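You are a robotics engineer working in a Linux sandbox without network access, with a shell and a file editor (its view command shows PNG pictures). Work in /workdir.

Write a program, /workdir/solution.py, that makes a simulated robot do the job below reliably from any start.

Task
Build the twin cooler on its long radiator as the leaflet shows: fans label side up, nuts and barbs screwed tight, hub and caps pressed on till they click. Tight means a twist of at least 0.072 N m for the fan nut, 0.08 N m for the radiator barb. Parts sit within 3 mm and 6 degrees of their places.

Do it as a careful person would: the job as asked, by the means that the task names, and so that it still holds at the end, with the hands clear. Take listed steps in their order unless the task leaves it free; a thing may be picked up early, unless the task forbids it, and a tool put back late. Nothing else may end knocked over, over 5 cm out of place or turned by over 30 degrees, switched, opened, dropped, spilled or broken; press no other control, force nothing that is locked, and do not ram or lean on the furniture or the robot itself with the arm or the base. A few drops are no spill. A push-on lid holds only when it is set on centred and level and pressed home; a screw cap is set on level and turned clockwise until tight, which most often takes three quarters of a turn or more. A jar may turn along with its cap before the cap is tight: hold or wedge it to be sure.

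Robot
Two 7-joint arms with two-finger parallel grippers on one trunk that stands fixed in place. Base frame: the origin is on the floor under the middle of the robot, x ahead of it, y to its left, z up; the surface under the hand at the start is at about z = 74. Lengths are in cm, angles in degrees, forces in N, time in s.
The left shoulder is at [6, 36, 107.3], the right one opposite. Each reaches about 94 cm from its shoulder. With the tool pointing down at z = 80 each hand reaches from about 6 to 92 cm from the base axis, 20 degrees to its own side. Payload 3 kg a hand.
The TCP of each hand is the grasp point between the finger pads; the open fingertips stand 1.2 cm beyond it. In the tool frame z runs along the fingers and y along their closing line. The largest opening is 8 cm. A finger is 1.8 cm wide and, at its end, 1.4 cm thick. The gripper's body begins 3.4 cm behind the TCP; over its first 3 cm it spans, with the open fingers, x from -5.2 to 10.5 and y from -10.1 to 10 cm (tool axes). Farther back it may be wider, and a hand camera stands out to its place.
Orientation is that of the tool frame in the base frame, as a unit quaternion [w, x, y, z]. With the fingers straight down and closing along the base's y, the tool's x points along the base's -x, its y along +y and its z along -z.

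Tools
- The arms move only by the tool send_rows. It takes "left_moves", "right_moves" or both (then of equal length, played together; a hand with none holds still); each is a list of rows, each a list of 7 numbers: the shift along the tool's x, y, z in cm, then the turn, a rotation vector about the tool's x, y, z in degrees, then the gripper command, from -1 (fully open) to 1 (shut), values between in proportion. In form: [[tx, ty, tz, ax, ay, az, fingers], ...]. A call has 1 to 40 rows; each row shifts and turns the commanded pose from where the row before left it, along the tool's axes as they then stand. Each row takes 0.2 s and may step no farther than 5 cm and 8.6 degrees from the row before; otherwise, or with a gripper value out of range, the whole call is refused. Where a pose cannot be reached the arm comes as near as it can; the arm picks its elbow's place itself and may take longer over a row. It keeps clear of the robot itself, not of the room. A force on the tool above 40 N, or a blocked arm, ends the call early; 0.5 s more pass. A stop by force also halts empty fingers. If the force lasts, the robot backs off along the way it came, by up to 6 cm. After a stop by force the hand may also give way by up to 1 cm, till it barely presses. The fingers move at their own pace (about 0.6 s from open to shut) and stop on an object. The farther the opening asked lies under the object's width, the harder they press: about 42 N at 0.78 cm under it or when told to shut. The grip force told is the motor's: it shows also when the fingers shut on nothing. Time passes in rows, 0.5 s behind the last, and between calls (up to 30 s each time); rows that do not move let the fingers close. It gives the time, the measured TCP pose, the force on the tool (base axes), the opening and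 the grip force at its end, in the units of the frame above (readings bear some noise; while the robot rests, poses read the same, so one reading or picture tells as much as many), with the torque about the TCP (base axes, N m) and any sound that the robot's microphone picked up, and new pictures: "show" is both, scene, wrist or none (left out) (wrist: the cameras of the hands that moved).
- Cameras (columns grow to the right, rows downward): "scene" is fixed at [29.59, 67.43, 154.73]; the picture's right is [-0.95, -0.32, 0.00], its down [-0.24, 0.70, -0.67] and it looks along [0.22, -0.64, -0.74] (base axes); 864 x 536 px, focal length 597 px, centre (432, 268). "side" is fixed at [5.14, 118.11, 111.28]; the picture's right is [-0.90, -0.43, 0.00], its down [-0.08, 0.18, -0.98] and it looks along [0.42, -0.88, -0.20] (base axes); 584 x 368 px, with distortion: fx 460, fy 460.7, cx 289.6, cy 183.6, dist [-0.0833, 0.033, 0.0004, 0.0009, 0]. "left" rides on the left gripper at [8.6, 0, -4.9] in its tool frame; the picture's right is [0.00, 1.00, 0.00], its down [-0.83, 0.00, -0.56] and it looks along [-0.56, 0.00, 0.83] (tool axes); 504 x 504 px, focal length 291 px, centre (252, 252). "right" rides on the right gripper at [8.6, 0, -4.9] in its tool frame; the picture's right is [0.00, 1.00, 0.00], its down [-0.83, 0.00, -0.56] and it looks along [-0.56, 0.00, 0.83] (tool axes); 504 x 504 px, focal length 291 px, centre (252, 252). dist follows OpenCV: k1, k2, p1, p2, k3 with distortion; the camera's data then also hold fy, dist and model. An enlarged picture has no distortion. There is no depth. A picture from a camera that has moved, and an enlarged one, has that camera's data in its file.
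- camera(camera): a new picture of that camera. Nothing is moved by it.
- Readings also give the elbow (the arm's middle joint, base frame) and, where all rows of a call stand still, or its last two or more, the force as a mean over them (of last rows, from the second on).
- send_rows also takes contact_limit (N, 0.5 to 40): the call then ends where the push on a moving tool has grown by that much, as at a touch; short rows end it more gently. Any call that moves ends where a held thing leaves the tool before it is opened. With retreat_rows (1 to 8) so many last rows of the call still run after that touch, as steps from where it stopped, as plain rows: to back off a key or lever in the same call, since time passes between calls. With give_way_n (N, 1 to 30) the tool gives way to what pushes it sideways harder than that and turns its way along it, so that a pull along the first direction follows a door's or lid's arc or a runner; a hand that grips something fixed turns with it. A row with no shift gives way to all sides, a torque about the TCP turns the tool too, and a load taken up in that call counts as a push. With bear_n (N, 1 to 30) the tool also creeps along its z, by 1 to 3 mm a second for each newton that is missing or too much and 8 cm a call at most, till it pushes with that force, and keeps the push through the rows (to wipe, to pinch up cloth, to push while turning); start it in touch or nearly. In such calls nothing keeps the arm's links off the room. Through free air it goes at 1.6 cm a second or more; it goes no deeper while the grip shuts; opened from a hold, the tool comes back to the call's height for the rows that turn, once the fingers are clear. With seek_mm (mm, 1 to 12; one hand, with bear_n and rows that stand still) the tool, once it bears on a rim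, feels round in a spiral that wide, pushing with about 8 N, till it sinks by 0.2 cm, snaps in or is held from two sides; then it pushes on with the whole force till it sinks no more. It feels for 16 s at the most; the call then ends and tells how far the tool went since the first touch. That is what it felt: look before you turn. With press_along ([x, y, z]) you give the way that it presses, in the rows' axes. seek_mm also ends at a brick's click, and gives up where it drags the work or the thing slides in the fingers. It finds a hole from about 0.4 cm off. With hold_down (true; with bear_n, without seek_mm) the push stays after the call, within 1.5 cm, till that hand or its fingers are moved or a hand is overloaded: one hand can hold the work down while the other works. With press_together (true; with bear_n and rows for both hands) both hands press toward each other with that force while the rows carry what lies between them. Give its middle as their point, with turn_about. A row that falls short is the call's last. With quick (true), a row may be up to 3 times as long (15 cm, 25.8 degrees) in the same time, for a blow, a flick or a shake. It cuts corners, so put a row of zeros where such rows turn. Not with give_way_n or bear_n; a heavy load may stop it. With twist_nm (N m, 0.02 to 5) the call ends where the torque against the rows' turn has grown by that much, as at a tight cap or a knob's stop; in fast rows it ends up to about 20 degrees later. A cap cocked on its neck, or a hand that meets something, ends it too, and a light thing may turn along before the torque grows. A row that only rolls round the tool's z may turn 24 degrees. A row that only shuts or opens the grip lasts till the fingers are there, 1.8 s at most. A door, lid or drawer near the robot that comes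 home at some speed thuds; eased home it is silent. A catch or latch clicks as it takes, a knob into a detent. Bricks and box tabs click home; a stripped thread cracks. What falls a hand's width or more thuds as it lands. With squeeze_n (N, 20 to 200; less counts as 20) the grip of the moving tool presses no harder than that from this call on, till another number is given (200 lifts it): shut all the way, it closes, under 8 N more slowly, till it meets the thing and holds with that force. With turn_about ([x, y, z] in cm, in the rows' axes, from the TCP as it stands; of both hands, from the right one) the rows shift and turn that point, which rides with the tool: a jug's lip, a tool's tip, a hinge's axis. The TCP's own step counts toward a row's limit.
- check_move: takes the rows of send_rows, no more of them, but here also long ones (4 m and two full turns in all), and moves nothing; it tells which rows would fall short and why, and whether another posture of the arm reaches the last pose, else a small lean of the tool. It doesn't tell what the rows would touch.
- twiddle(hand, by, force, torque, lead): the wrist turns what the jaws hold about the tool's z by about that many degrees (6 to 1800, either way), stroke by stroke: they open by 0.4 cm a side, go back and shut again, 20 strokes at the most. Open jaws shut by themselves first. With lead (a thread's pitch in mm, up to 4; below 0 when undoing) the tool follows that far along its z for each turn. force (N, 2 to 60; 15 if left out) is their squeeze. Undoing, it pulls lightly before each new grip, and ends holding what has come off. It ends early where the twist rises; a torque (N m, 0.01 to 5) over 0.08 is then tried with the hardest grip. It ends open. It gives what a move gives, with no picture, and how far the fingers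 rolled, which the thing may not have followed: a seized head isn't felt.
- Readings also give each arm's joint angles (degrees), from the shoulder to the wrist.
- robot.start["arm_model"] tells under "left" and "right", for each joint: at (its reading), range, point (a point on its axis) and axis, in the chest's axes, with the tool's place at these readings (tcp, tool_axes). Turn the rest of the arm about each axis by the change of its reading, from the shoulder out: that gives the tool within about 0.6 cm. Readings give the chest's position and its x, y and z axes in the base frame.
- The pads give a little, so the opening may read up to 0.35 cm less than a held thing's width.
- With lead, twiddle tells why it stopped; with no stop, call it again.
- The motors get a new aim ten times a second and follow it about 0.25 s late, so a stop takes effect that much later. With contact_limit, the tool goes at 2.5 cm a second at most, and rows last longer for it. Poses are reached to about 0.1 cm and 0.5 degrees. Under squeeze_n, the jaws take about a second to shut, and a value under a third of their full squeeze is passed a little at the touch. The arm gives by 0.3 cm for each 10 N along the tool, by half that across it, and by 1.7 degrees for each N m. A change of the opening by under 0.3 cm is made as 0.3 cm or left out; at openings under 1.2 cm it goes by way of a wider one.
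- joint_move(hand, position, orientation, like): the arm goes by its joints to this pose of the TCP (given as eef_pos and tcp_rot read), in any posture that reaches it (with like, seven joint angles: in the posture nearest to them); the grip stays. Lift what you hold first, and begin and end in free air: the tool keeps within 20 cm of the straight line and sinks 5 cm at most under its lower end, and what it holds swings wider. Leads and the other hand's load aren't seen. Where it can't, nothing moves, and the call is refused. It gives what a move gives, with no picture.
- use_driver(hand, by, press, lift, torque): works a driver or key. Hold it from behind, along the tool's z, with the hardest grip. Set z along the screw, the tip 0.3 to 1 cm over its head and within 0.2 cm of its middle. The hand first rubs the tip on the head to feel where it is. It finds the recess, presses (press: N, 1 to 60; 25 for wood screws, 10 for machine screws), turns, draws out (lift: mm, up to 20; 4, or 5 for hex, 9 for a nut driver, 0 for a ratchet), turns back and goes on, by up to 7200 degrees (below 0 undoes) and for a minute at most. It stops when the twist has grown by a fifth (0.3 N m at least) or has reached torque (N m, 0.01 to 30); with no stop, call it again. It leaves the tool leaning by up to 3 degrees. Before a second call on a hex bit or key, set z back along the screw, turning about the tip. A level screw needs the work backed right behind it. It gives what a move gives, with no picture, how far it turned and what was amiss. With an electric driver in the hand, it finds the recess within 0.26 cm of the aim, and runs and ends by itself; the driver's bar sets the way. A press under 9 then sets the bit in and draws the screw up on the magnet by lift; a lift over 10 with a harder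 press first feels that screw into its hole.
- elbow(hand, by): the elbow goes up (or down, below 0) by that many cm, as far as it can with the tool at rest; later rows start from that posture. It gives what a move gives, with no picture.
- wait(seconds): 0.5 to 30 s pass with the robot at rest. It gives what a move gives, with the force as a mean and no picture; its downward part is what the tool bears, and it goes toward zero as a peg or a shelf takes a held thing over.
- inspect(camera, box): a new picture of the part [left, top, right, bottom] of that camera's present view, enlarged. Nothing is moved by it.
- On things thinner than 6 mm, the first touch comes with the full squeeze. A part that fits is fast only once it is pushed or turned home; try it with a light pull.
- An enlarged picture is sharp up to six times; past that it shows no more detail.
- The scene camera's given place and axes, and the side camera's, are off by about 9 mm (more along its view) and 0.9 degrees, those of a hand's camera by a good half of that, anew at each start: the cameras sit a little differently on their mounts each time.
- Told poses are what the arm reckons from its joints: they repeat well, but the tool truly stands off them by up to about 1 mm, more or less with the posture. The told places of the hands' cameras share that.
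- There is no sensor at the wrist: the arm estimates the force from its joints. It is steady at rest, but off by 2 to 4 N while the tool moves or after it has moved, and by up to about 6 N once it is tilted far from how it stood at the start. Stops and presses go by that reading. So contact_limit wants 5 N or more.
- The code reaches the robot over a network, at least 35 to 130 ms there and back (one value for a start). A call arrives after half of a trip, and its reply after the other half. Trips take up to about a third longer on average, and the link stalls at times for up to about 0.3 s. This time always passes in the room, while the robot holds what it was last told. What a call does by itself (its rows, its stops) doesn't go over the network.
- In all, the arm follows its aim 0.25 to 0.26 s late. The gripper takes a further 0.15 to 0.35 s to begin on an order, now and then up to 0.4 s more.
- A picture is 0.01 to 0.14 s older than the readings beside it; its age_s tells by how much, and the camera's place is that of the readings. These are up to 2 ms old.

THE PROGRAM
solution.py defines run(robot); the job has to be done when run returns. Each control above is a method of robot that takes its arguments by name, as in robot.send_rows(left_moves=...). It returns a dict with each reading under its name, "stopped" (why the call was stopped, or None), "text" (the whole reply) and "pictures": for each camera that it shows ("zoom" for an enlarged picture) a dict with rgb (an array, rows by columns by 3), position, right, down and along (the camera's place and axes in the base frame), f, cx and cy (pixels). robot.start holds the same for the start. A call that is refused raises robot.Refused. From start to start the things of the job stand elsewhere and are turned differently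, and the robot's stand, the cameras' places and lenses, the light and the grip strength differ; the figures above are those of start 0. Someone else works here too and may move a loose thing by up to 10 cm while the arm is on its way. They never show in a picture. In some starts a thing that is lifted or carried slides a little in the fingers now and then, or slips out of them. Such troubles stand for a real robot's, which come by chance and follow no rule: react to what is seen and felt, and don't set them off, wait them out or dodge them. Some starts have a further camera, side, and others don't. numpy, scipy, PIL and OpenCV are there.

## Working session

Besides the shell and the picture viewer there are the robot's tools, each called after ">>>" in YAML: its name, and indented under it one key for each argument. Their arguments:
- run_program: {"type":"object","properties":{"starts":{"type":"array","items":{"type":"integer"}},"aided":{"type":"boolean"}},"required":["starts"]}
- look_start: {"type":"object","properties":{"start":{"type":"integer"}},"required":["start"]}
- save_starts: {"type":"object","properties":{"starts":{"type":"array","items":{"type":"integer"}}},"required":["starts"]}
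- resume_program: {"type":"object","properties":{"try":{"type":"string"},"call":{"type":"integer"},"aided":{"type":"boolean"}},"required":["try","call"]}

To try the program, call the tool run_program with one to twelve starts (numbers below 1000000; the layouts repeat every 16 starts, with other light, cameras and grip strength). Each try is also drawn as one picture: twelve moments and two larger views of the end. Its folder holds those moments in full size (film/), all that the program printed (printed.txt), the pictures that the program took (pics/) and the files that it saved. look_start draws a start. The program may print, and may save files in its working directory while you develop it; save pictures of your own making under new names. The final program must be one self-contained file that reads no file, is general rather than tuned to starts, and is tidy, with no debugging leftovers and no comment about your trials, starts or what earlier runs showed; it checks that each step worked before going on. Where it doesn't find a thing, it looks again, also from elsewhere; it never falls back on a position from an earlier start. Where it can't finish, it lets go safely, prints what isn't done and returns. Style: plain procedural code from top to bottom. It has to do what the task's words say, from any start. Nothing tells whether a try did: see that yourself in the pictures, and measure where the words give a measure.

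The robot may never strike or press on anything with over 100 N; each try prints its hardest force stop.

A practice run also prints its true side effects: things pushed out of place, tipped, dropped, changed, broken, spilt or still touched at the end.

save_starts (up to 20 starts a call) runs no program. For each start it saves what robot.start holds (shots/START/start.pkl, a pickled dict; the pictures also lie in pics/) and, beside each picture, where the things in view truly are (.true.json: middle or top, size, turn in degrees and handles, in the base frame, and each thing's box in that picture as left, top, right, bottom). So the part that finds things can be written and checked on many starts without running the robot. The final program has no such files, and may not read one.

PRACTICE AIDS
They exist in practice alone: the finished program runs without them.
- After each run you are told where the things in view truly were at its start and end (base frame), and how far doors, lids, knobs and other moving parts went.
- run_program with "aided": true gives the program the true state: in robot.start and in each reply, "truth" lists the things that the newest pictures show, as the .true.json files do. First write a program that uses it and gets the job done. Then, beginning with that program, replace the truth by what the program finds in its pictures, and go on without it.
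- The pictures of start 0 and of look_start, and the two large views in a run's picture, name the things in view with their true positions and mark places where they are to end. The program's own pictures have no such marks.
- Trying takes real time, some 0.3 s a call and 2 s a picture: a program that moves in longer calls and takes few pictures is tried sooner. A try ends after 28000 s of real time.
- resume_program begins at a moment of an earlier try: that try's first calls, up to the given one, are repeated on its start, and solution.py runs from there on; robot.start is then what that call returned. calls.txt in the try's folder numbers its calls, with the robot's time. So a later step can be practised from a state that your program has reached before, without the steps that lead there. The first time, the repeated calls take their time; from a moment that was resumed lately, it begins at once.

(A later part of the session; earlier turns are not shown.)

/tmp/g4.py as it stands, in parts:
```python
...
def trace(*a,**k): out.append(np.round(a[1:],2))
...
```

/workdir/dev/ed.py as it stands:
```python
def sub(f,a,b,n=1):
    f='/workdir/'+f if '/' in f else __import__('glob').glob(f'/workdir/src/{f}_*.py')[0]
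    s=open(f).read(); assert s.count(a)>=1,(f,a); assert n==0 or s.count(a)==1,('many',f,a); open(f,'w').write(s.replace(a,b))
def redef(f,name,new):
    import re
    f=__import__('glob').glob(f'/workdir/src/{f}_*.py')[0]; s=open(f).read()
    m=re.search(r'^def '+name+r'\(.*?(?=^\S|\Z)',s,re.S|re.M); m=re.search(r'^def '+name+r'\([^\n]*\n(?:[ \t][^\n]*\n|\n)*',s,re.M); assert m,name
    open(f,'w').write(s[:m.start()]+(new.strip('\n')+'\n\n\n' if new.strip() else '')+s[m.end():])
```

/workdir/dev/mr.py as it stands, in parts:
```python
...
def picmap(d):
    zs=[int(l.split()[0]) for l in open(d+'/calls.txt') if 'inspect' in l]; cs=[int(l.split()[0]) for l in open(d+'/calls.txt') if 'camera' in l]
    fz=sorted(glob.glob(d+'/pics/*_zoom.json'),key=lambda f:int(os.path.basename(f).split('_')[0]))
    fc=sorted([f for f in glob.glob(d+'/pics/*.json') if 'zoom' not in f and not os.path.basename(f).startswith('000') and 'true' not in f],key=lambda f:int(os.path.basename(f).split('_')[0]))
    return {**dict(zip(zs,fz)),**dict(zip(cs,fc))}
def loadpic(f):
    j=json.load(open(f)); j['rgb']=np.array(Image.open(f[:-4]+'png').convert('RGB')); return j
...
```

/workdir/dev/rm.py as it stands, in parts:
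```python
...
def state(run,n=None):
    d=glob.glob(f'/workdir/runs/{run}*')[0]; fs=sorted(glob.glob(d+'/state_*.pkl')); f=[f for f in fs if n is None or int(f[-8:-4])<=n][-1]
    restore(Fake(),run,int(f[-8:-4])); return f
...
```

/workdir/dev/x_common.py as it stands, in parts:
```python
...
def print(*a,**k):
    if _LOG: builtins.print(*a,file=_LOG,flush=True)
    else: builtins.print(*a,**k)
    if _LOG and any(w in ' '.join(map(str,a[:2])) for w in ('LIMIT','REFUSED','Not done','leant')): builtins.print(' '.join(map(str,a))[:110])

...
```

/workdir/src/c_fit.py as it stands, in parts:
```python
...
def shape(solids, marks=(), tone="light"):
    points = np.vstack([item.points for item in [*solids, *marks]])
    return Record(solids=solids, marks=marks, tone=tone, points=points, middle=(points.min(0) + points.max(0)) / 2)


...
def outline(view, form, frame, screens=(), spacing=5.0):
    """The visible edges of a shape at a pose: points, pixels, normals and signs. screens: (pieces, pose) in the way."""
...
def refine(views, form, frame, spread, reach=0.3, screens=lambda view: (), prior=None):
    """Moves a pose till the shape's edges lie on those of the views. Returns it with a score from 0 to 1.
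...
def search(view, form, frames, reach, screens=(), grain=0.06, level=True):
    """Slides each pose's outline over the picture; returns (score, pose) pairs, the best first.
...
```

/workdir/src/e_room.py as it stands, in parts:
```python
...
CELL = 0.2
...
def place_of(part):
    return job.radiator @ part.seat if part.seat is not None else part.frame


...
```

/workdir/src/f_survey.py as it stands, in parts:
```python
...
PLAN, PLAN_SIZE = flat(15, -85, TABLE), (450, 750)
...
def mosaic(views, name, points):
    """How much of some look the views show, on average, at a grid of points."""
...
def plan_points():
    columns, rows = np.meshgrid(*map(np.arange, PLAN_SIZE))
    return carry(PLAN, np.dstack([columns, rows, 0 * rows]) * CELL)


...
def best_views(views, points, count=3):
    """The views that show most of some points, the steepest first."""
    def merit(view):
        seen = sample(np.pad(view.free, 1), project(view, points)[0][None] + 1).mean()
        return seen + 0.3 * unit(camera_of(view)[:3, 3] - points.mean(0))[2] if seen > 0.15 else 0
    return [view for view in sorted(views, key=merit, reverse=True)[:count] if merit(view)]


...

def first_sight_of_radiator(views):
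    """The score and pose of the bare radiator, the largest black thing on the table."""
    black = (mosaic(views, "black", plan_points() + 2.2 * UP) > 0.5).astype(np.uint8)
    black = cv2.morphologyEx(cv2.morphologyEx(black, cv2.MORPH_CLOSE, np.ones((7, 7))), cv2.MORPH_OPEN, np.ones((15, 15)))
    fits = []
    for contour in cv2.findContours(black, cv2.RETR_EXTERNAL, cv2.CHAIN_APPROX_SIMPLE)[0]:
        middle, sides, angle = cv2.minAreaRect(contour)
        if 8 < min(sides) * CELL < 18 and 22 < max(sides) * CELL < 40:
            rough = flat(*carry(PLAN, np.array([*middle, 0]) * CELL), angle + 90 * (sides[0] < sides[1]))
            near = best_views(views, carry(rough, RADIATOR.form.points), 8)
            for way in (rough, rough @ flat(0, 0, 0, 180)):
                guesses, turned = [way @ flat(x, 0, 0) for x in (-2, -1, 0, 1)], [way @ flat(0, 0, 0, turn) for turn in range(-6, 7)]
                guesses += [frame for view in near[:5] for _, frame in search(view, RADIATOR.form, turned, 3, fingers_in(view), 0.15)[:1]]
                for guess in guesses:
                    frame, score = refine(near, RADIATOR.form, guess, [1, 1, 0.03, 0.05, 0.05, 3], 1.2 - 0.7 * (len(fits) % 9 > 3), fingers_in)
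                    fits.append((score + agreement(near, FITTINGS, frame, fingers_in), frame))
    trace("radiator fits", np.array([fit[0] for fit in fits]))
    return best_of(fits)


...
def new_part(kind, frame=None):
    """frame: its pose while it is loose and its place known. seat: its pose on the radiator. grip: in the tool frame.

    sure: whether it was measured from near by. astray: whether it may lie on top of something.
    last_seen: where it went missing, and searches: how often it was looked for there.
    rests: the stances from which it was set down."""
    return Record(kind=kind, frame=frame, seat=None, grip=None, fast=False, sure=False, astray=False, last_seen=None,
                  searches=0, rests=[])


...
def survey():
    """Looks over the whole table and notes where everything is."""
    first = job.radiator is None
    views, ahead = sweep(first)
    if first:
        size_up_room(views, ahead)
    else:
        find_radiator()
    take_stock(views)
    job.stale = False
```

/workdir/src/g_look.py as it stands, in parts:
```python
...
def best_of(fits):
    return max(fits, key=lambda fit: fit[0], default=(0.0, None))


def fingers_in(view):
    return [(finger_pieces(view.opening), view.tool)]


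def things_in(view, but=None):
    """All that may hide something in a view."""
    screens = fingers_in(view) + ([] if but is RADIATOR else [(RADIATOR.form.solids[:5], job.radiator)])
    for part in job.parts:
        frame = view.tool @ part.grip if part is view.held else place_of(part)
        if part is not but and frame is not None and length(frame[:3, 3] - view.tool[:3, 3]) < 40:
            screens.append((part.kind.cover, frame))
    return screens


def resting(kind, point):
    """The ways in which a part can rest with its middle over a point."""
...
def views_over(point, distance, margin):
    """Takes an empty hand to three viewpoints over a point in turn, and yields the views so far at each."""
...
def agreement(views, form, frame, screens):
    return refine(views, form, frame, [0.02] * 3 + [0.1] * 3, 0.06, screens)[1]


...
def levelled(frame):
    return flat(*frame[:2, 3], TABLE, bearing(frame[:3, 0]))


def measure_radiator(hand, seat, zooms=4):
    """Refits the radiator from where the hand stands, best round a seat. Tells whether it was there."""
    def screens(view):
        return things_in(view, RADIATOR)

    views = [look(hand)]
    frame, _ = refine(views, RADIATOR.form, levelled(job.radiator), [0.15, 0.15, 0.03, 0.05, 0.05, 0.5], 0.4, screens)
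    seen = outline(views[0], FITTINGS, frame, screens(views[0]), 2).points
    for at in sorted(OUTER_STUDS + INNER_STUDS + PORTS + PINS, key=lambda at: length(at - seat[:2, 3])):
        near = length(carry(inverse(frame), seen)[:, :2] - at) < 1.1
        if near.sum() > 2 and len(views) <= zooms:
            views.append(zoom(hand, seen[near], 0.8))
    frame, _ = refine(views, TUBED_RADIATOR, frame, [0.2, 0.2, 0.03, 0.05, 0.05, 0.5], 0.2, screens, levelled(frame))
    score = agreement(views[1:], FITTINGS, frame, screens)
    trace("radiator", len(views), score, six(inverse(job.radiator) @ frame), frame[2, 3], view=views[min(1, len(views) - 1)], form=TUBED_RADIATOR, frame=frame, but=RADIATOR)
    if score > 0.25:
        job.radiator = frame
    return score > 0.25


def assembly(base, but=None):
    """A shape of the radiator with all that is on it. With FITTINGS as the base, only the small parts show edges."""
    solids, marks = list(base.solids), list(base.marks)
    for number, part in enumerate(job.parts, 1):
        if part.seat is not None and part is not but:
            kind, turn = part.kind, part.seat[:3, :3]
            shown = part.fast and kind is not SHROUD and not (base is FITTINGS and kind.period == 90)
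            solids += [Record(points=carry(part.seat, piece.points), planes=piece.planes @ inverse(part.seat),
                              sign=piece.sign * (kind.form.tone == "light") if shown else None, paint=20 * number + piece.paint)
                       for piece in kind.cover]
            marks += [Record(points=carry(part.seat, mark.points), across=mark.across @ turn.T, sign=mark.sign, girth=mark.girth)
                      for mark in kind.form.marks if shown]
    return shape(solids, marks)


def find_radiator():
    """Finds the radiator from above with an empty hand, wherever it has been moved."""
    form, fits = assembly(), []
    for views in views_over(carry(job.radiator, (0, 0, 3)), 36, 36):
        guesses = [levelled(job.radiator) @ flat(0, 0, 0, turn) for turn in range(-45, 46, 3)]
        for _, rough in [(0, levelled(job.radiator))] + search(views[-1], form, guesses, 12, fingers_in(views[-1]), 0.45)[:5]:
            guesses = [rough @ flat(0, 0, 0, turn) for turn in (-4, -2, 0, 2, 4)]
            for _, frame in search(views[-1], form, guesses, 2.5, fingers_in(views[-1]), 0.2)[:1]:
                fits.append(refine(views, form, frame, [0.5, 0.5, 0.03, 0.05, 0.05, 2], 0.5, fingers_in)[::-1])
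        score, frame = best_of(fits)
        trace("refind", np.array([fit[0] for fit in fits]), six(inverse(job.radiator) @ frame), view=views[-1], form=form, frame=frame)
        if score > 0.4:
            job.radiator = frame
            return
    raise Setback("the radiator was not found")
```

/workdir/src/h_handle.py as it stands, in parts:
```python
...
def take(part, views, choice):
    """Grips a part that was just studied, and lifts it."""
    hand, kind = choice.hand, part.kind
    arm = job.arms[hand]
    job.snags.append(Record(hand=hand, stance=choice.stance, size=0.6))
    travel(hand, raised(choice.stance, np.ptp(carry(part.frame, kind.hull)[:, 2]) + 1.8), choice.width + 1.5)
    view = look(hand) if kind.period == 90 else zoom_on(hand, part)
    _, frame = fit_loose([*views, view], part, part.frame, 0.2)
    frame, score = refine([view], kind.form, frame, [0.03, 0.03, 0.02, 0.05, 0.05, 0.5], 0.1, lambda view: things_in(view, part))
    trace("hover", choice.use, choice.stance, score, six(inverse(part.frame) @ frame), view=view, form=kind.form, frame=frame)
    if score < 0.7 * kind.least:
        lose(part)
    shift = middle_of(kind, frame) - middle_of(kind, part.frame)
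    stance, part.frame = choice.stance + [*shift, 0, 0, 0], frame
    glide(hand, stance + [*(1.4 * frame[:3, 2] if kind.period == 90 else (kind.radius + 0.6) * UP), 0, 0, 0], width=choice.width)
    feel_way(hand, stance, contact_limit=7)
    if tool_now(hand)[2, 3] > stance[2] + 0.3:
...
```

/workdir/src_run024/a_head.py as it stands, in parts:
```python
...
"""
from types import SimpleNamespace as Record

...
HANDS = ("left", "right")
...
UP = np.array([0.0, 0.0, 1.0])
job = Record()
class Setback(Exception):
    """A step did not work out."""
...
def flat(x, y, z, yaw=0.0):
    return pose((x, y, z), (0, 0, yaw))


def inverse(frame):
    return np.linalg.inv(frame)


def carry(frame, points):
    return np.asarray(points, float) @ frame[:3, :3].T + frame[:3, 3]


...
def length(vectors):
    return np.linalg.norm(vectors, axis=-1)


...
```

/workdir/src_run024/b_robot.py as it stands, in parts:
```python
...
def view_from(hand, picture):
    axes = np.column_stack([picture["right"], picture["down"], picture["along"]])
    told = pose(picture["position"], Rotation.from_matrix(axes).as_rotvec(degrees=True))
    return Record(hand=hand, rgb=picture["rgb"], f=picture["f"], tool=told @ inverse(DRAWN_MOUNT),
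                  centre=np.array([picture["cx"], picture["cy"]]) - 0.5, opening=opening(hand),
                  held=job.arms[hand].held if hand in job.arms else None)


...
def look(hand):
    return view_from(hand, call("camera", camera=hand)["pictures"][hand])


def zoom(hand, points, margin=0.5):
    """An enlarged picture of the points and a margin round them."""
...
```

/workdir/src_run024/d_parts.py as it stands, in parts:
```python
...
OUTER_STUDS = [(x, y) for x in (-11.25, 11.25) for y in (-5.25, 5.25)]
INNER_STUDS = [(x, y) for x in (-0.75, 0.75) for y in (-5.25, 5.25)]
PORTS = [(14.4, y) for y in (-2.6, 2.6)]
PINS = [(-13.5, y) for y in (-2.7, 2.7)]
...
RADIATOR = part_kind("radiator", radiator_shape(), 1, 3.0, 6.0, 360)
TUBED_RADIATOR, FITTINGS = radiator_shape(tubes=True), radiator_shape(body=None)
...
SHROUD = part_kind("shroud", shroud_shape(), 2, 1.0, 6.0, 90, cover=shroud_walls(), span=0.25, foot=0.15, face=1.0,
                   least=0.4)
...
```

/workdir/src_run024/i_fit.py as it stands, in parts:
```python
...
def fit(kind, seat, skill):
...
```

```bash
cd /workdir; cat > /tmp/p5.py <<'EOF'
exec(open('/workdir/dev/ed.py').read())
redef('f','first_sight_of_radiator','''
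def first_sight_of_radiator(views):
    """The score and pose of the bare radiator, the largest black thing on the table."""
    black = (mosaic(views, "black", plan_points() + 2.2 * UP) > 0.5).astype(np.uint8)
    black = cv2.morphologyEx(cv2.morphologyEx(black, cv2.MORPH_CLOSE, np.ones((7, 7))), cv2.MORPH_OPEN, np.ones((15, 15)))
    fits = []
    for contour in cv2.findContours(black, cv2.RETR_EXTERNAL, cv2.CHAIN_APPROX_SIMPLE)[0]:
        middle, sides, angle = cv2.minAreaRect(contour)
        if 8 < min(sides) * CELL < 18 and 22 < max(sides) * CELL < 40:
            rough = flat(*carry(PLAN, np.array([*middle, 0]) * CELL), angle + 90 * (sides[0] < sides[1]))
            near = best_views(views, carry(rough, RADIATOR.form.points), 8)
            for view, flip in product(near[:6], (0, 180)):
                turned = [rough @ flat(0, 0, 0, flip + turn) for turn in range(-7, 8)]
                for _, guess in search(view, RADIATOR.form, turned, 3.5, fingers_in(view), 0.15)[:1]:
                    frame, score = refine(near, RADIATOR.form, guess, [1, 1, 0.03, 0.05, 0.05, 3], 0.5, fingers_in)
                    fits.append((score + agreement(near, FITTINGS, frame, fingers_in), frame))
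    trace("radiator fits", np.array([fit[0] for fit in fits]))
    return best_of(fits)
''')
sub('a','from types import','from itertools import product\nfrom types import')
sub('f','''    sure: whether it was measured from near by. astray: whether it may lie on top of something.
''','''    fast: whether it is fixed on its seat. sure: whether it was measured from near by. astray: whether it may lie on top of something.
''')
redef('g','things_in','''
def things_in(view, but=None):
    """All that may hide something in a view, other than a part, or the radiator with what is on it."""
    screens = fingers_in(view) + ([] if but is RADIATOR else [(RADIATOR.form.solids[:5], job.radiator)])
    for part in job.parts:
        frame = view.tool @ part.grip if part is view.held else place_of(part)
        aside = part is but or (but is RADIATOR and part.seat is not None)
        if not aside and frame is not None and length(frame[:3, 3] - view.tool[:3, 3]) < 40:
            screens.append((part.kind.cover, frame))
    return screens
''')
redef('g','assembly','')
redef('g','measure_radiator','''
def assembly(base):
    """A shape of the radiator with all that is on it. With FITTINGS as the base, only the small parts show edges."""
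    solids, marks = list(base.solids), list(base.marks)
    for number, part in enumerate(job.parts, 1):
        if part.seat is not None:
            kind, turn = part.kind, part.seat[:3, :3]
            shown = part.fast and kind is not SHROUD and not (base is FITTINGS and kind.period == 90)
            solids += [Record(points=carry(part.seat, piece.points), planes=piece.planes @ inverse(part.seat),
                              sign=piece.sign * (kind.form.tone == "light") if shown else None, paint=20 * number + piece.paint)
                       for piece in kind.cover]
            marks += [Record(points=carry(part.seat, mark.points), across=mark.across @ turn.T, sign=mark.sign, girth=mark.girth)
                      for mark in kind.form.marks if shown]
    return shape(solids, marks)


def measure_radiator(hand, seat, zooms=4):
    """Refits the radiator from where the hand stands, best round a seat. Tells whether it was there."""
    def screens(view):
        return things_in(view, RADIATOR)

    form, fine, wide = assembly(RADIATOR.form), assembly(FITTINGS), look(hand)
    guesses = [levelled(job.radiator)]
    for least in (0.45, 0.37):
        fits = [refine([wide], form, guess, [0.2, 0.2, 0.03, 0.05, 0.05, 1], 0.35, screens) for guess in guesses]
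        frame, _ = max(fits, key=lambda fit: fit[1] + agreement([wide], fine, fit[0], screens))
        seen, close = outline(wide, fine, frame, screens(wide), 2).points, []
        for at in sorted(OUTER_STUDS + INNER_STUDS + PORTS + PINS, key=lambda at: length(at - seat[:2, 3])):
            near = length(carry(inverse(frame), seen)[:, :2] - at) < 1.1
            if near.sum() > 2 and len(close) < zooms:
                close.append(zoom(hand, seen[near], 0.8))
        frame, whole = refine([wide, *close], assembly(TUBED_RADIATOR), frame, [0.2, 0.2, 0.03, 0.05, 0.05, 0.5], 0.2, screens, levelled(frame))
        frame, score = refine(close, fine, frame, [0.03, 0.03, 0.02, 0.02, 0.02, 0.1], 0.08, screens)
        trace("radiator", len(close) + 1, score, whole, six(inverse(job.radiator) @ frame), frame[2, 3], view=[*close, wide][0], form=fine, frame=frame, but=RADIATOR)
        if score > least and whole > 0.73 * least:
            job.radiator = frame
            return True
        turned = [guesses[0] @ flat(0, 0, 0, turn) for turn in range(-4, 5)]
        guesses += [guess for _, guess in search(wide, form, turned, 2.5, screens(wide), 0.1)[:3]]
    return False
''')
redef('g','find_radiator','''
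def find_radiator():
    """Finds the radiator from above with an empty hand, wherever it has been moved."""
    form, fits = assembly(RADIATOR.form), []
    for views in views_over(carry(job.radiator, (0, 0, 3)), 36, 36):
        guesses = [levelled(job.radiator) @ flat(0, 0, 0, turn) for turn in range(-45, 46, 3)]
        for _, rough in [(0, levelled(job.radiator))] + search(views[-1], form, guesses, 12, fingers_in(views[-1]), 0.45)[:5]:
            guesses = [rough @ flat(0, 0, 0, turn) for turn in (-4, -2, 0, 2, 4)]
            for _, frame in search(views[-1], form, guesses, 2.5, fingers_in(views[-1]), 0.2)[:1]:
                fits.append(refine(views, form, frame, [0.5, 0.5, 0.03, 0.05, 0.05, 2], 0.5, fingers_in)[::-1])
        score, frame = best_of(fits)
        trace("refind", np.array([fit[0] for fit in fits]), six(inverse(job.radiator) @ frame), view=views[-1], form=form, frame=frame)
        if score > 0.4:
            job.radiator = frame
            return
    raise Setback("the radiator was not found")
''')
EOF
python3 /tmp/p5.py; grep -H refind runs/02[2-4]*/log.txt | sed -E 's/runs.0//; s/.log.txt//; s/([0-9]\.[0-9][0-9])[0-9]/\1/g; s/ +/ /g' | cut -c1-140
```

```text
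22_start17:[112] refind [0.66 0.43 0.43 0.43 0.43 0.43] [ 0.01 -0.09 0.01 0.04 -0.02 -0.07]
22_start17:[479] refind [0.58 0.58 0.46 0.58 0.46 0.58] [-0.03 0.02 0.11 -0.02 0.09 -0.11]
22_start17:[583] refind [0.47 0.47 0.31 0.47 0.31 0.47] [-0.03 0.08 0.10 -0.02 0.02 -0.13]
22_start17:[620] refind [0.48 0.48 0.32 0.48 0.31 0.48] [-0.00 0.02 0.01 0.00 -0.00 -0.04]
22_start17:[657] refind [0.50 0.50 0.50 0.32 0.50 0.31] [ 0.02 -0.01 0.00 -0.00 0.00 0.05]
22_start17:[694] refind [0.51 0.51 0.30 0.51 0.51 0.3 ] [-0.04 0.00 -0.00 -0.00 -0.00 0.03]
22_start17:[731] refind [0.50 0.50 0.38 0.50 0.34 0.50] [ 0.00 -0.01 -0.00 0.00 -0.00 -0.06]
22_start18:[281] refind [0.58 0.58 0.58 0.58 0.58 0.58] [-0.03 0.12 0.06 0.02 0.14 0.13 ]
22_start18:[315] refind [0.61 0.61 0.61 0.61 0.44 0.61] [-0.00 0.09 0.01 0.00 0.00 -0.17]
22_start18:[349] refind [0.58 0.58 0.58 0.59 0.58 0.58] [ 0.01 -0.10 -0.00 -0.00 0.00 0.22]
22_start18:[383] refind [0.63 0.63 0.63 0.63 0.63 0.63] [-0.01 0.07 0.01 0.00 -0. -0.21]
22_start18:[417] refind [0.59 0.59 0.59 0.59 0.59 0.59] [-0.01 -0.08 -0.01 -0.00 -0.00 0.15]
22_start18:[451] refind [0.62 0.62 0.61 0.61 0.62 0.62] [ 0.02 0.12 0.01 -0.00 -0.00 -0.11 ]
22_start18:[485] refind [0.59 0.59 0.59 0.59 0.59 0.59] [ 0.00 -0.11 -0.01 0.00 0.02 0.12 ]
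22_start19:[433] refind [0.54 0.54 0.54 0.54 0.41 0.17] [-0.04 -0.00 0.05 -0.05 0.00 0.07]
22_start20:[214] refind [0.62 0.62 0.62 0.62 0.62 0.62] [-0.03 -0.09 -0.01 0.01 -0.04 0.10]
22_start23:[113] refind [0.63 0.63 0.63 0.63 0.63 0.63] [ 0.08 0.13 0.07 0.05 -0.08 0.00]
22_start23:[306] refind [0.63 0.63 0.63 0.63 0.63 0.63] [ 0.10 -0.01 0.05 0.12 0.02 -0.04]
22_start23:[459] refind [0.64 0.64 0.64 0.64 0.64 0.64] [-0.03 -0.12 0.08 0.04 0.10 -0.33]
23_start114:[272] refind [0.65 0.65 0.65 0.65 0.65 0.65] [ 0.08 0.01 -0.07 0.11 -0.15 0.09]
23_start118:[283] refind [0.13 0.15 0.17 0.16 0.19 0.15] [-15.13 2.80 0.12 0.08 0.15 -0.77]
23_start118:[285] refind [0.13 0.15 0.17 0.16 0.19 0.15 0.07 0.17 0.14 0.08 0.13 0.13] [-15.13 2.80 0.12 0.08 0.15 -0.77]
23_start118:[287] refind [0.13 0.15 0.17 0.16 0.19 0.15 0.07 0.17 0.14 0.08 0.13 0.13 0.12 0.15 0.15 0.14 0.14 0.17] [-15.13 2.80 0.12 0.08 
23_start118:[326] refind [0.15 0.16 0.17 0.18 0.14 0.17] [-12.73 6.31 0.08 0.06 0.15 -20.75]
23_start118:[328] refind [0.15 0.16 0.17 0.18 0.14 0.17 0.13 0.14 0.17 0.07 0.13 0.14 ] [-12.73 6.31 0.08 0.06 0.15 -20.75]
23_start118:[330] refind [0.15 0.16 0.17 0.18 0.14 0.17 0.13 0.14 0.17 0.07 0.13 0.14 0.12 0.15 0.14 0.14 0.14 0.12] [-12.73 6.31 0.08 0.06 
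23_start118:[369] refind [0.16 0.18 0.15 0.12 0.14 0.18] [-15.24 2.59 0.09 0.08 0.14 -1.48]
23_start118:[371] refind [0.16 0.18 0.15 0.12 0.14 0.18 0.12 0.14 0.14 0.13 0.07 0.14] [-15.24 2.59 0.09 0.08 0.14 -1.48]
23_start118:[373] refind [0.16 0.18 0.15 0.12 0.14 0.18 0.12 0.14 0.14 0.13 0.07 0.14 0.12 0.15 0.15 0.15 0.17 0.15] [-15.24 2.59 0.09 0.08 
23_start118:[412] refind [0.18 0.19 0.18 0.17 0.16 0.16] [-13.73 3.86 0.10 0.07 0.14 -9.44]
23_start118:[414] refind [0.18 0.19 0.18 0.17 0.16 0.16 0.13 0.12 0.16 0.19 0.16 0.10] [-14.90 13.34 0.10 0.14 0.10 44.42]
23_start118:[416] refind [0.18 0.19 0.18 0.17 0.16 0.16 0.13 0.12 0.16 0.19 0.16 0.10 0.13 0.16 0.17 0.17 0.15 0.17] [-14.90 13.34 0.10 0.14
23_start118:[456] refind [0.15 0.18 0.18 0.14 0.17 0.15] [-13.45 3.90 0.10 0.08 0.15 -11.44]
23_start118:[458] refind [0.15 0.18 0.18 0.14 0.17 0.15 0.13 0.16 0.11 0.12 0.14 0.15 ] [-13.45 3.90 0.10 0.08 0.15 -11.44]
23_start118:[460] refind [0.15 0.18 0.18 0.14 0.17 0.15 0.13 0.16 0.11 0.12 0.14 0.15 0.11 0.16 0.15 0.15 0.16 0.15] [-13.45 3.90 0.10 0.08 
24_start128:[293] refind [0.66 0.66 0.66 0.66 0.66 0.47] [-0.06 -0.08 0.02 0.05 0.11 0.16]
24_start128:[345] refind [0.66 0.66 0.66 0.66 0.46 0.66] [-0.02 0.00 -0.00 0.00 -0.00 0.00]
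24_start128:[397] refind [0.65 0.65 0.65 0.65 0.65 0.47 ] [ 0.02 -0.00 0.00 0.00 0.00 -0.00]
24_start128:[468] refind [0.67 0.67 0.67 0.47 0.47 0.67 ] [ 0.07 0.05 0. -0.00 -0.01 -0.08]
24_start128:[519] refind [0.66 0.66 0.66 0.66 0.66 0.66] [-0.06 -0.05 -0.00 0.00 0.01 0.10]
24_start128:[571] refind [0.65 0.65 0.65 0.65 0.65 0.47] [ 0.01 0.03 0.00 -0.00 -0.00 -0.02]
24_start128:[623] refind [0.66 0.66 0.66 0.66 0.47 0.66] [-0.03 -0.01 0.00 0.00 -0.00 0.02]
24_start128:[675] refind [0.66 0.66 0.65 0.66 0.47 0.66] [ 0.00 0.04 -0.00 -0.00 0. 0.00]
24_start128:[727] refind [0.65 0.65 0.65 0.65 0.65 0.65] [ 0.00 -0.01 0.01 0.00 0. -0.00]
24_start131:[190] refind [0.55 0.55 0.45 0.55 0.45 0.18] [ 0.11 0.18 0.11 0.02 -0.25 0.09]
24_start131:[201] refind [0.56 0.56 0.46 0.56 0.46 0.18] [ 0.01 -0.00 -0.00 -0.00 0.00 -0.02]
24_start131:[212] refind [0.55 0.55 0.44 0.55 0.44 0.19 ] [-0.03 0.02 0.00 0.00 -0.01 0. ]
24_start131:[251] refind [0.55 0.55 0.45 0.55 0.45 0.19] [ 0.00 -0.02 0.00 -0.00 -0.00 0.01]
24_start131:[262] refind [0.56 0.56 0.46 0.56 0.46 0.19] [ 0.01 0.01 0.00 0.00 0.00 -0.02]
24_start131:[273] refind [0.55 0.55 0.46 0.55 0.45 0.18] [ 0.00 -0.01 -0.01 0.00 -0.00 0. ]
24_start131:[312] refind [0.55 0.55 0.55 0.55 0.55 0.55] [ 0. -0.00 -0.00 -0.00 0.00 0.04]
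24_start131:[323] refind [0.56 0.56 0.47 0.56 0.47 0.56] [-0.02 0.06 0.00 -0.00 0.00 -0.07]
24_start131:[334] refind [0.55 0.55 0.45 0.55 0.45 0.18 ] [ 0.00 -0.06 -0.00 0.00 -0.00 -0.02]
24_start131:[373] refind [0.55 0.55 0.46 0.55 0.46 0.19] [ 0.00 0.01 -0.00 -0.00 0.00 0.04]
24_start131:[384] refind [0.55 0.55 0.45 0.55 0.45 0.19] [0.00 0.00 0.00 0.00 0.00 0.01]
24_start131:[395] refind [0.56 0.56 0.56 0.56 0.46 0.16] [-0.03 -0.00 0.00 -0. -0.01 -0.02 ]
24_start131:[434] refind [0.55 0.55 0.55 0.55 0.46 0.17] [ 0.02 0.01 0. -0.00 0.00 0.01]
24_start131:[445] refind [0.55 0.55 0.55 0.55 0.46 0.55] [ 0.01 -0.00 -0.00 0.00 0.00 -0.01]
24_start131:[456] refind [0.55 0.55 0.46 0.55 0.46 0.17] [ 0.01 -0.00 0.00 -0.00 -0.00 0.00]
24_start131:[495] refind [0.56 0.56 0.56 0.56 0.46 0.20] [-0.03 0.00 0.00 0.00 -0.00 0. ]
24_start131:[506] refind [0.56 0.56 0.46 0.56 0.46 0.56] [-0.00 0.00 -0.00 -0.00 0.00 -0.02]
24_start131:[517] refind [0.55 0.55 0.55 0.55 0.45 0.18] [ 0.03 0.00 0.00 -0. -0.01 0.06]
24_start131:[557] refind [0.55 0.55 0.55 0.55 0.46 0.19] [ 0.00 -0.00 -0.00 0.00 0.00 0.02]
24_start131:[568] refind [0.55 0.55 0.45 0.55 0.55 0.18] [-0.02 -0.00 -0.00 0. -0.00 -0.07 ]
24_start131:[579] refind [0.55 0.55 0.55 0.55 0.45 0.18] [-0.02 0.00 0.00 -0.00 -0.01 -0.01]
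24_start131:[617] refind [0.56 0.56 0.56 0.56 0.46 0.56] [ 0.01 0.00 -0.00 0.00 0.01 0.03 ]
24_start131:[628] refind [0.55 0.55 0.56 0.56 0.45 0.18] [ 0.02 -0.01 -0.00 -0. 0.00 0.00]
24_start131:[639] refind [0.55 0.55 0.45 0.55 0.45 0.19] [ 0.02 0.02 -0.00 0.00 0.00 0.03]
24_start131:[679] refind [0.55 0.55 0.44 0.55 0.45 0.18] [-0.02 -0.00 -0. -0.00 -0.00 -0.01]
24_start131:[690] refind [0.54 0.54 0.45 0.54 0.46 0.21] [ 0.01 -0.01 0.00 0.00 -0.00 -0.03]
24_start131:[701] refind [0.55 0.55 0.55 0.45 0.55 0.18] [-0.02 0.02 -0.00 0.00 0.01 0.03]
24_start131:[740] refind [0.55 0.55 0.46 0.55 0.55 0.19] [-0.02 -0. 0.00 -0.00 -0.01 -0.03]
24_start131:[751] refind [0.55 0.55 0.55 0.46 0.46 0.19] [ 0.00 0.01 -0.00 0.00 -0. 0.04]
24_start131:[762] refind [0.55 0.55 0.45 0.55 0.45 0.18] [ 0.00 -0.01 0.00 -0.00 0.00 -0.02]
24_start135:[380] refind [0.08 0.08 0.13 0.15 0.10 0.09] [ 15.13 -13.63 -0.04 0.15 -0.03 -28.73]
24_start135:[382] refind [0.08 0.08 0.13 0.15 0.10 0.09 0.01 0.11 0.12 0.04 0.04 0.03] [ 15.13 -13.63 -0.04 0.15 -0.03 -28.73]
24_start135:[384] refind [0.08 0.08 0.13 0.15 0.10 0.09 0.01 0.11 0.12 0.04 0.04 0.03 0.01 0.11 0.11 0.12 0.11 0.08] [ 15.13 -13.63 -0.04 0.
24_start135:[424] refind [0.08 0.11 0.13 0.10 0.11 0.14] [ 13.03 -12.92 -0.05 0.15 -0.03 -26.80]
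24_start135:[426] refind [0.08 0.11 0.13 0.10 0.11 0.14 0.01 0.11 0.12 0.04 0.03 0.04] [ 13.03 -12.92 -0.05 0.15 -0.03 -26.80]
24_start135:[428] refind [0.08 0.11 0.13 0.10 0.11 0.14 0.01 0.11 0.12 0.04 0.03 0.04 0.01 0.12 0.12 0.11 0.09 0.11] [ 13.03 -12.92 -0.05 0.
24_start135:[468] refind [0.07 0.16 0.11 0.14 0.12 0.07] [ 14.80 -13.49 -0.04 0.15 -0.03 -28.44]
24_start135:[470] refind [0.07 0.16 0.11 0.14 0.12 0.07 0.01 0.09 0.10 0.03 0.04 0.05] [ 14.80 -13.49 -0.04 0.15 -0.03 -28.44]
24_start135:[472] refind [0.07 0.16 0.11 0.14 0.12 0.07 0.01 0.09 0.10 0.03 0.04 0.05 0.02 0.13 0.12 0.13 0.09 0.12] [ 14.80 -13.49 -0.04 0.
24_start135:[513] refind [0.08 0.15 0.15 0.15 0.09 0.10] [ 13.09 -12.88 -0.05 0.15 -0.03 -27.17]
24_start135:[515] refind [0.08 0.15 0.15 0.15 0.09 0.10 0.02 0.11 0.11 0.04 0.04 0.12] [ 13.09 -12.88 -0.05 0.15 -0.03 -27.17]
24_start135:[517] refind [0.08 0.15 0.15 0.15 0.09 0.10 0.02 0.11 0.11 0.04 0.04 0.12 0.01 0.11 0.12 0.12 0.11 0.09] [ 13.09 -12.88 -0.05 0.
24_start135:[557] refind [0.07 0.15 0.09 0.09 0.10 0.15] [ 14.83 -13.49 -0.04 0.14 -0.03 -28.38]
24_start135:[559] refind [0.07 0.15 0.09 0.09 0.10 0.15 0.02 0.04 0.12 0.03 0.10 0.05] [ 14.83 -13.49 -0.04 0.14 -0.03 -28.38]
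24_start135:[561] refind [0.07 0.15 0.09 0.09 0.10 0.15 0.02 0.04 0.12 0.03 0.10 0.05 0.02 0.11 0.10 0.11 0.11 0.12] [ 14.83 -13.49 -0.04 0.
24_start135:[602] refind [0.08 0.16 0.12 0.07 0.10 0.14] [ 14.83 -13.53 -0.04 0.15 -0.03 -28.27]
24_start135:[604] refind [0.08 0.16 0.12 0.07 0.10 0.14 0.01 0.09 0.11 0.04 0.03 0.04] [ 14.83 -13.53 -0.04 0.15 -0.03 -28.27]
24_start135:[606] refind [0.08 0.16 0.12 0.07 0.10 0.14 0.01 0.09 0.11 0.04 0.03 0.04 0.02 0.10 0.11 0.13 0.09 0.12] [ 14.83 -13.53 -0.04 0.
24_start135:[646] refind [0.08 0.15 0.08 0.12 0.15 0.09] [ 14.65 -13.37 -0.05 0.14 -0.02 -28.61]
24_start135:[648] refind [0.08 0.15 0.08 0.12 0.15 0.09 0.01 0.11 0.12 0.04 0.03 0.11] [ 14.65 -13.37 -0.05 0.14 -0.02 -28.61]
24_start135:[650] refind [0.08 0.15 0.08 0.12 0.15 0.09 0.01 0.11 0.12 0.04 0.03 0.11 0.01 0.11 0.09 0.12 0.12 0.13] [ 14.65 -13.37 -0.05 0.
24_start135:[689] refind [0.07 0.15 0.13 0.07 0.09 0.10] [ 14.77 -13.41 -0.04 0.14 -0.03 -28.50]
24_start135:[691] refind [0.07 0.15 0.13 0.07 0.09 0.10 0.02 0.11 0.12 0.04 0.03 0.03] [ 14.77 -13.41 -0.04 0.14 -0.03 -28.50]
24_start135:[693] refind [0.07 0.15 0.13 0.07 0.09 0.10 0.02 0.11 0.12 0.04 0.03 0.03 0.02 0.12 0.12 0.10 0.11 0.09] [ 14.77 -13.41 -0.04 0.
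24_start135:[732] refind [0.08 0.16 0.09 0.10 0.13 0.08] [ 14.76 -13.45 -0.04 0.15 -0.03 -28.44]
24_start135:[734] refind [0.08 0.16 0.09 0.10 0.13 0.08 0.01 0.10 0.11 0.04 0.04 0.11] [ 14.76 -13.45 -0.04 0.15 -0.03 -28.44]
24_start135:[736] refind [0.08 0.16 0.09 0.10 0.13 0.08 0.01 0.10 0.11 0.04 0.04 0.11 0.04 0.12 0.11 0.12 0.13 0.13 ] [ 14.76 -13.45 -0.04 0
24_start137:[875] refind [0.46 0.46 0.46 0.46 0.46 0.46] [ 0.16 -0.16 0.01 0.02 0.03 -1.34]
24_start138:[262] refind [0.60 0.60 0.60 0.60 0.60 0.61 ] [-0.10 -0.01 -0.00 -0.08 0.01 -0.03]
24_start138:[308] refind [0.60 0.60 0.60 0.60 0.60 0.60] [ 0.00 -0.00 -0.01 -0.00 -0.00 0.03]
24_start138:[354] refind [0.59 0.59 0.6 0.59 0.59 0.41] [-0.06 0.01 0.00 0.00 0.00 -0.03]
24_start138:[400] refind [0.60 0.60 0.60 0.60 0.60 0.60] [ 0.08 -0.01 0.00 0.00 -0.00 0.04]
24_start138:[446] refind [0.60 0.60 0.60 0.60 0.60 0.60] [-0.03 0.00 0.00 -0. 0.00 -0.07]
24_start138:[492] refind [0.59 0.59 0.59 0.59 0.59 0.59] [ 0.06 0.03 0.00 -0.00 -0.00 0.09]
24_start138:[538] refind [0.61 0.61 0.61 0.61 0.61 0.41] [-0.1 -0.05 -0.00 -0.00 0.00 -0.01]
24_start138:[584] refind [0.61 0.61 0.61 0.61 0.61 0.61] [ 0.03 -0.01 0.00 0. 0.00 -0.04]
24_start139:[97] refind [0.57 0.57 0.57 0.57 0.57 0.57] [-0.03 0. 0.06 0.07 -0.00 -0.04]
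24_start139:[824] refind [0.00 0.03 0.04 0.03 0.02 0.03] [-17.05 -0.51 0.10 0.08 0.25 -18.91]
24_start139:[826] refind [0.00 0.03 0.04 0.03 0.02 0.03 0.00 0.12 0.11 0.12 0.10 0.11] [-5.40 21.96 0.11 0.16 0.21 19.15]
24_start139:[828] refind [0.00 0.03 0.04 0.03 0.02 0.03 0.00 0.12 0.11 0.12 0.10 0.11 0.01 0.10 0.09 0.08 0.11 0.10] [-5.40 21.96 0.11 0.16 
24_start139:[863] refind [0.00 0.08 0.08 0.07 0.08 0.07] [-2.75 18.14 0.08 0.15 0.21 16.53]
24_start139:[865] refind [0.00 0.08 0.08 0.07 0.08 0.07 0.00 0.12 0.11 0.1 0.10 0.10] [ 0.08 24.02 0.09 0.19 0.18 43.36]
24_start139:[867] refind [0.00 0.08 0.08 0.07 0.08 0.07 0.00 0.12 0.11 0.1 0.10 0.10 0.00 0.11 0.07 0.06 0.06 0.06] [ 0.08 24.02 0.09 0.19 0
24_start139:[902] refind [0.00 0.04 0.03 0.03 0.03 0.03] [-16.03 2.15 0.10 0.12 0.23 2.95]
24_start139:[904] refind [0.00 0.04 0.03 0.03 0.03 0.03 0.00 0.11 0.12 0.11 0.11 0.12] [-4.28 22.20 0.10 0.16 0.21 19. ]
24_start139:[906] refind [0.00 0.04 0.03 0.03 0.03 0.03 0.00 0.11 0.12 0.11 0.11 0.12 0.00 0.11 0.12 0.10 0.09 0.11] [-4.28 22.20 0.10 0.16 
24_start139:[941] refind [0. 0.07 0.08 0.09 0.07 0.06] [-1.27 18.90 0.08 0.21 0.17 45.3 ]
24_start139:[943] refind [0. 0.07 0.08 0.09 0.07 0.06 0.00 0.11 0.10 0.09 0.11 0.09 ] [ 0.23 24.53 0.10 0.20 0.18 41.39 ]
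24_start139:[945] refind [0. 0.07 0.08 0.09 0.07 0.06 0.00 0.11 0.10 0.09 0.11 0.09 0.00 0.05 0.05 0.06 0.06 0.10] [ 0.23 24.53 0.10 0.20 0.
24_start139:[980] refind [0.00 0.03 0.03 0.02 0.02 0.03] [-16.39 0.27 0.10 0.10 0.24 -6.63]
24_start139:[982] refind [0.00 0.03 0.03 0.02 0.02 0.03 0.00 0.11 0.12 0.12 0.16 0.11] [-5.49 23.84 0.10 0.14 0.21 10.24 ]
24_start139:[984] refind [0.00 0.03 0.03 0.02 0.02 0.03 0.00 0.11 0.12 0.12 0.16 0.11 0.01 0.08 0.10 0.10 0.11 0.16] [-5.49 23.84 0.10 0.14 
24_start139:[1019] refind [0.00 0.08 0.06 0.07 0.08 0.06] [-2.53 18.51 0.08 0.21 0.17 47.90]
24_start139:[1021] refind [0.00 0.08 0.06 0.07 0.08 0.06 0.00 0.10 0.10 0.09 0.10 0.02] [ 0.16 24.06 0.10 0.20 0.18 43.06]
24_start139:[1023] refind [0.00 0.08 0.06 0.07 0.08 0.06 0.00 0.10 0.10 0.09 0.10 0.02 0.00 0.10 0.06 0.06 0.05 0.10] [ 0.16 24.06 0.10 0.20
24_start139:[1058] refind [0.00 0.04 0.02 0.03 0.03 0.03] [-16.04 1.92 0.10 0.12 0.23 2.76]
24_start139:[1060] refind [0.00 0.04 0.02 0.03 0.03 0.03 0.00 0.12 0.12 0.10 0.10 0.15] [-5.50 23.78 0.09 0.15 0.22 10.64]
24_start139:[1062] refind [0.00 0.04 0.02 0.03 0.03 0.03 0.00 0.12 0.12 0.10 0.10 0.15 0.00 0.10 0.08 0.11 0.12 0.10] [-5.50 23.78 0.09 0.15
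24_start139:[1097] refind [0.00 0.07 0.07 0.07 0.08 0.08] [-1.88 18.88 0.09 0.14 0.22 14.35]
24_start139:[1099] refind [0.00 0.07 0.07 0.07 0.08 0.08 0.00 0.12 0.11 0.07 0.09 0.12] [ 0.57 24.68 0.09 0.21 0.17 41.25]
24_start139:[1101] refind [0.00 0.07 0.07 0.07 0.08 0.08 0.00 0.12 0.11 0.07 0.09 0.12 0.00 0.06 0.06 0.1 0.05 0.07] [ 0.57 24.68 0.09 0.21 
24_start140:[194] refind [0.67 0.67 0.48 0.67 0.48 0.67] [-0.10 -0.09 0.03 -0.17 0.07 0.13 ]
```

```bash
cd /workdir; cat > /tmp/t4.py <<'EOF'
exec(open('/workdir/dev/mr.py').read())
for run,n,hand in (('024_start137',875,None),):
    d=glob.glob(f'/workdir/runs/{run}*')[0]; M=picmap(d); state(run,n)
    for p in job.parts: p.fast=p.seat is not None
    job.reading={h+'_width':8 for h in HANDS}
    V=view_from('left',loadpic(M[n])); base=job.radiator
    def views_over(*a): yield [V]
    for sh in ((0,0,0),(6,-5,20),(-3,8,-25),(1.5,0.5,3)):
        job.radiator=base@flat(sh[0],sh[1],0,sh[2]); t=time.time()
        try: find_radiator()
        except Setback as e: print(e)
        print(six(inverse(base)@job.radiator),time.time()-t)
EOF
cd /tmp; python3 /tmp/t4.py
```

```text
[844] refind [0.448 0.448 0.449 0.448 0.449 0.444] [-0.578 -0.519  0.071  0.02   0.026 -1.024]
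[-0.578 -0.519  0.071  0.02   0.026 -1.024] 3.286214828491211
[844] refind [0.166 0.448 0.448 0.448 0.448 0.297] [ -4.65    6.461   0.071   0.025   0.022 -21.038]
[-0.58  -0.519  0.071  0.02   0.025 -1.038] 3.413668632507324
[844] refind [0.124 0.448 0.448 0.449 0.449 0.268] [ 5.795 -6.698  0.071  0.014  0.03  23.975]
[-0.578 -0.519  0.071  0.02   0.026 -1.025] 3.4065213203430176
[844] refind [0.448 0.448 0.449 0.449 0.447 0.446] [-2.129 -0.909  0.071  0.021  0.025 -4.026]
[-0.579 -0.519  0.071  0.02   0.026 -1.026] 3.209362506866455
```

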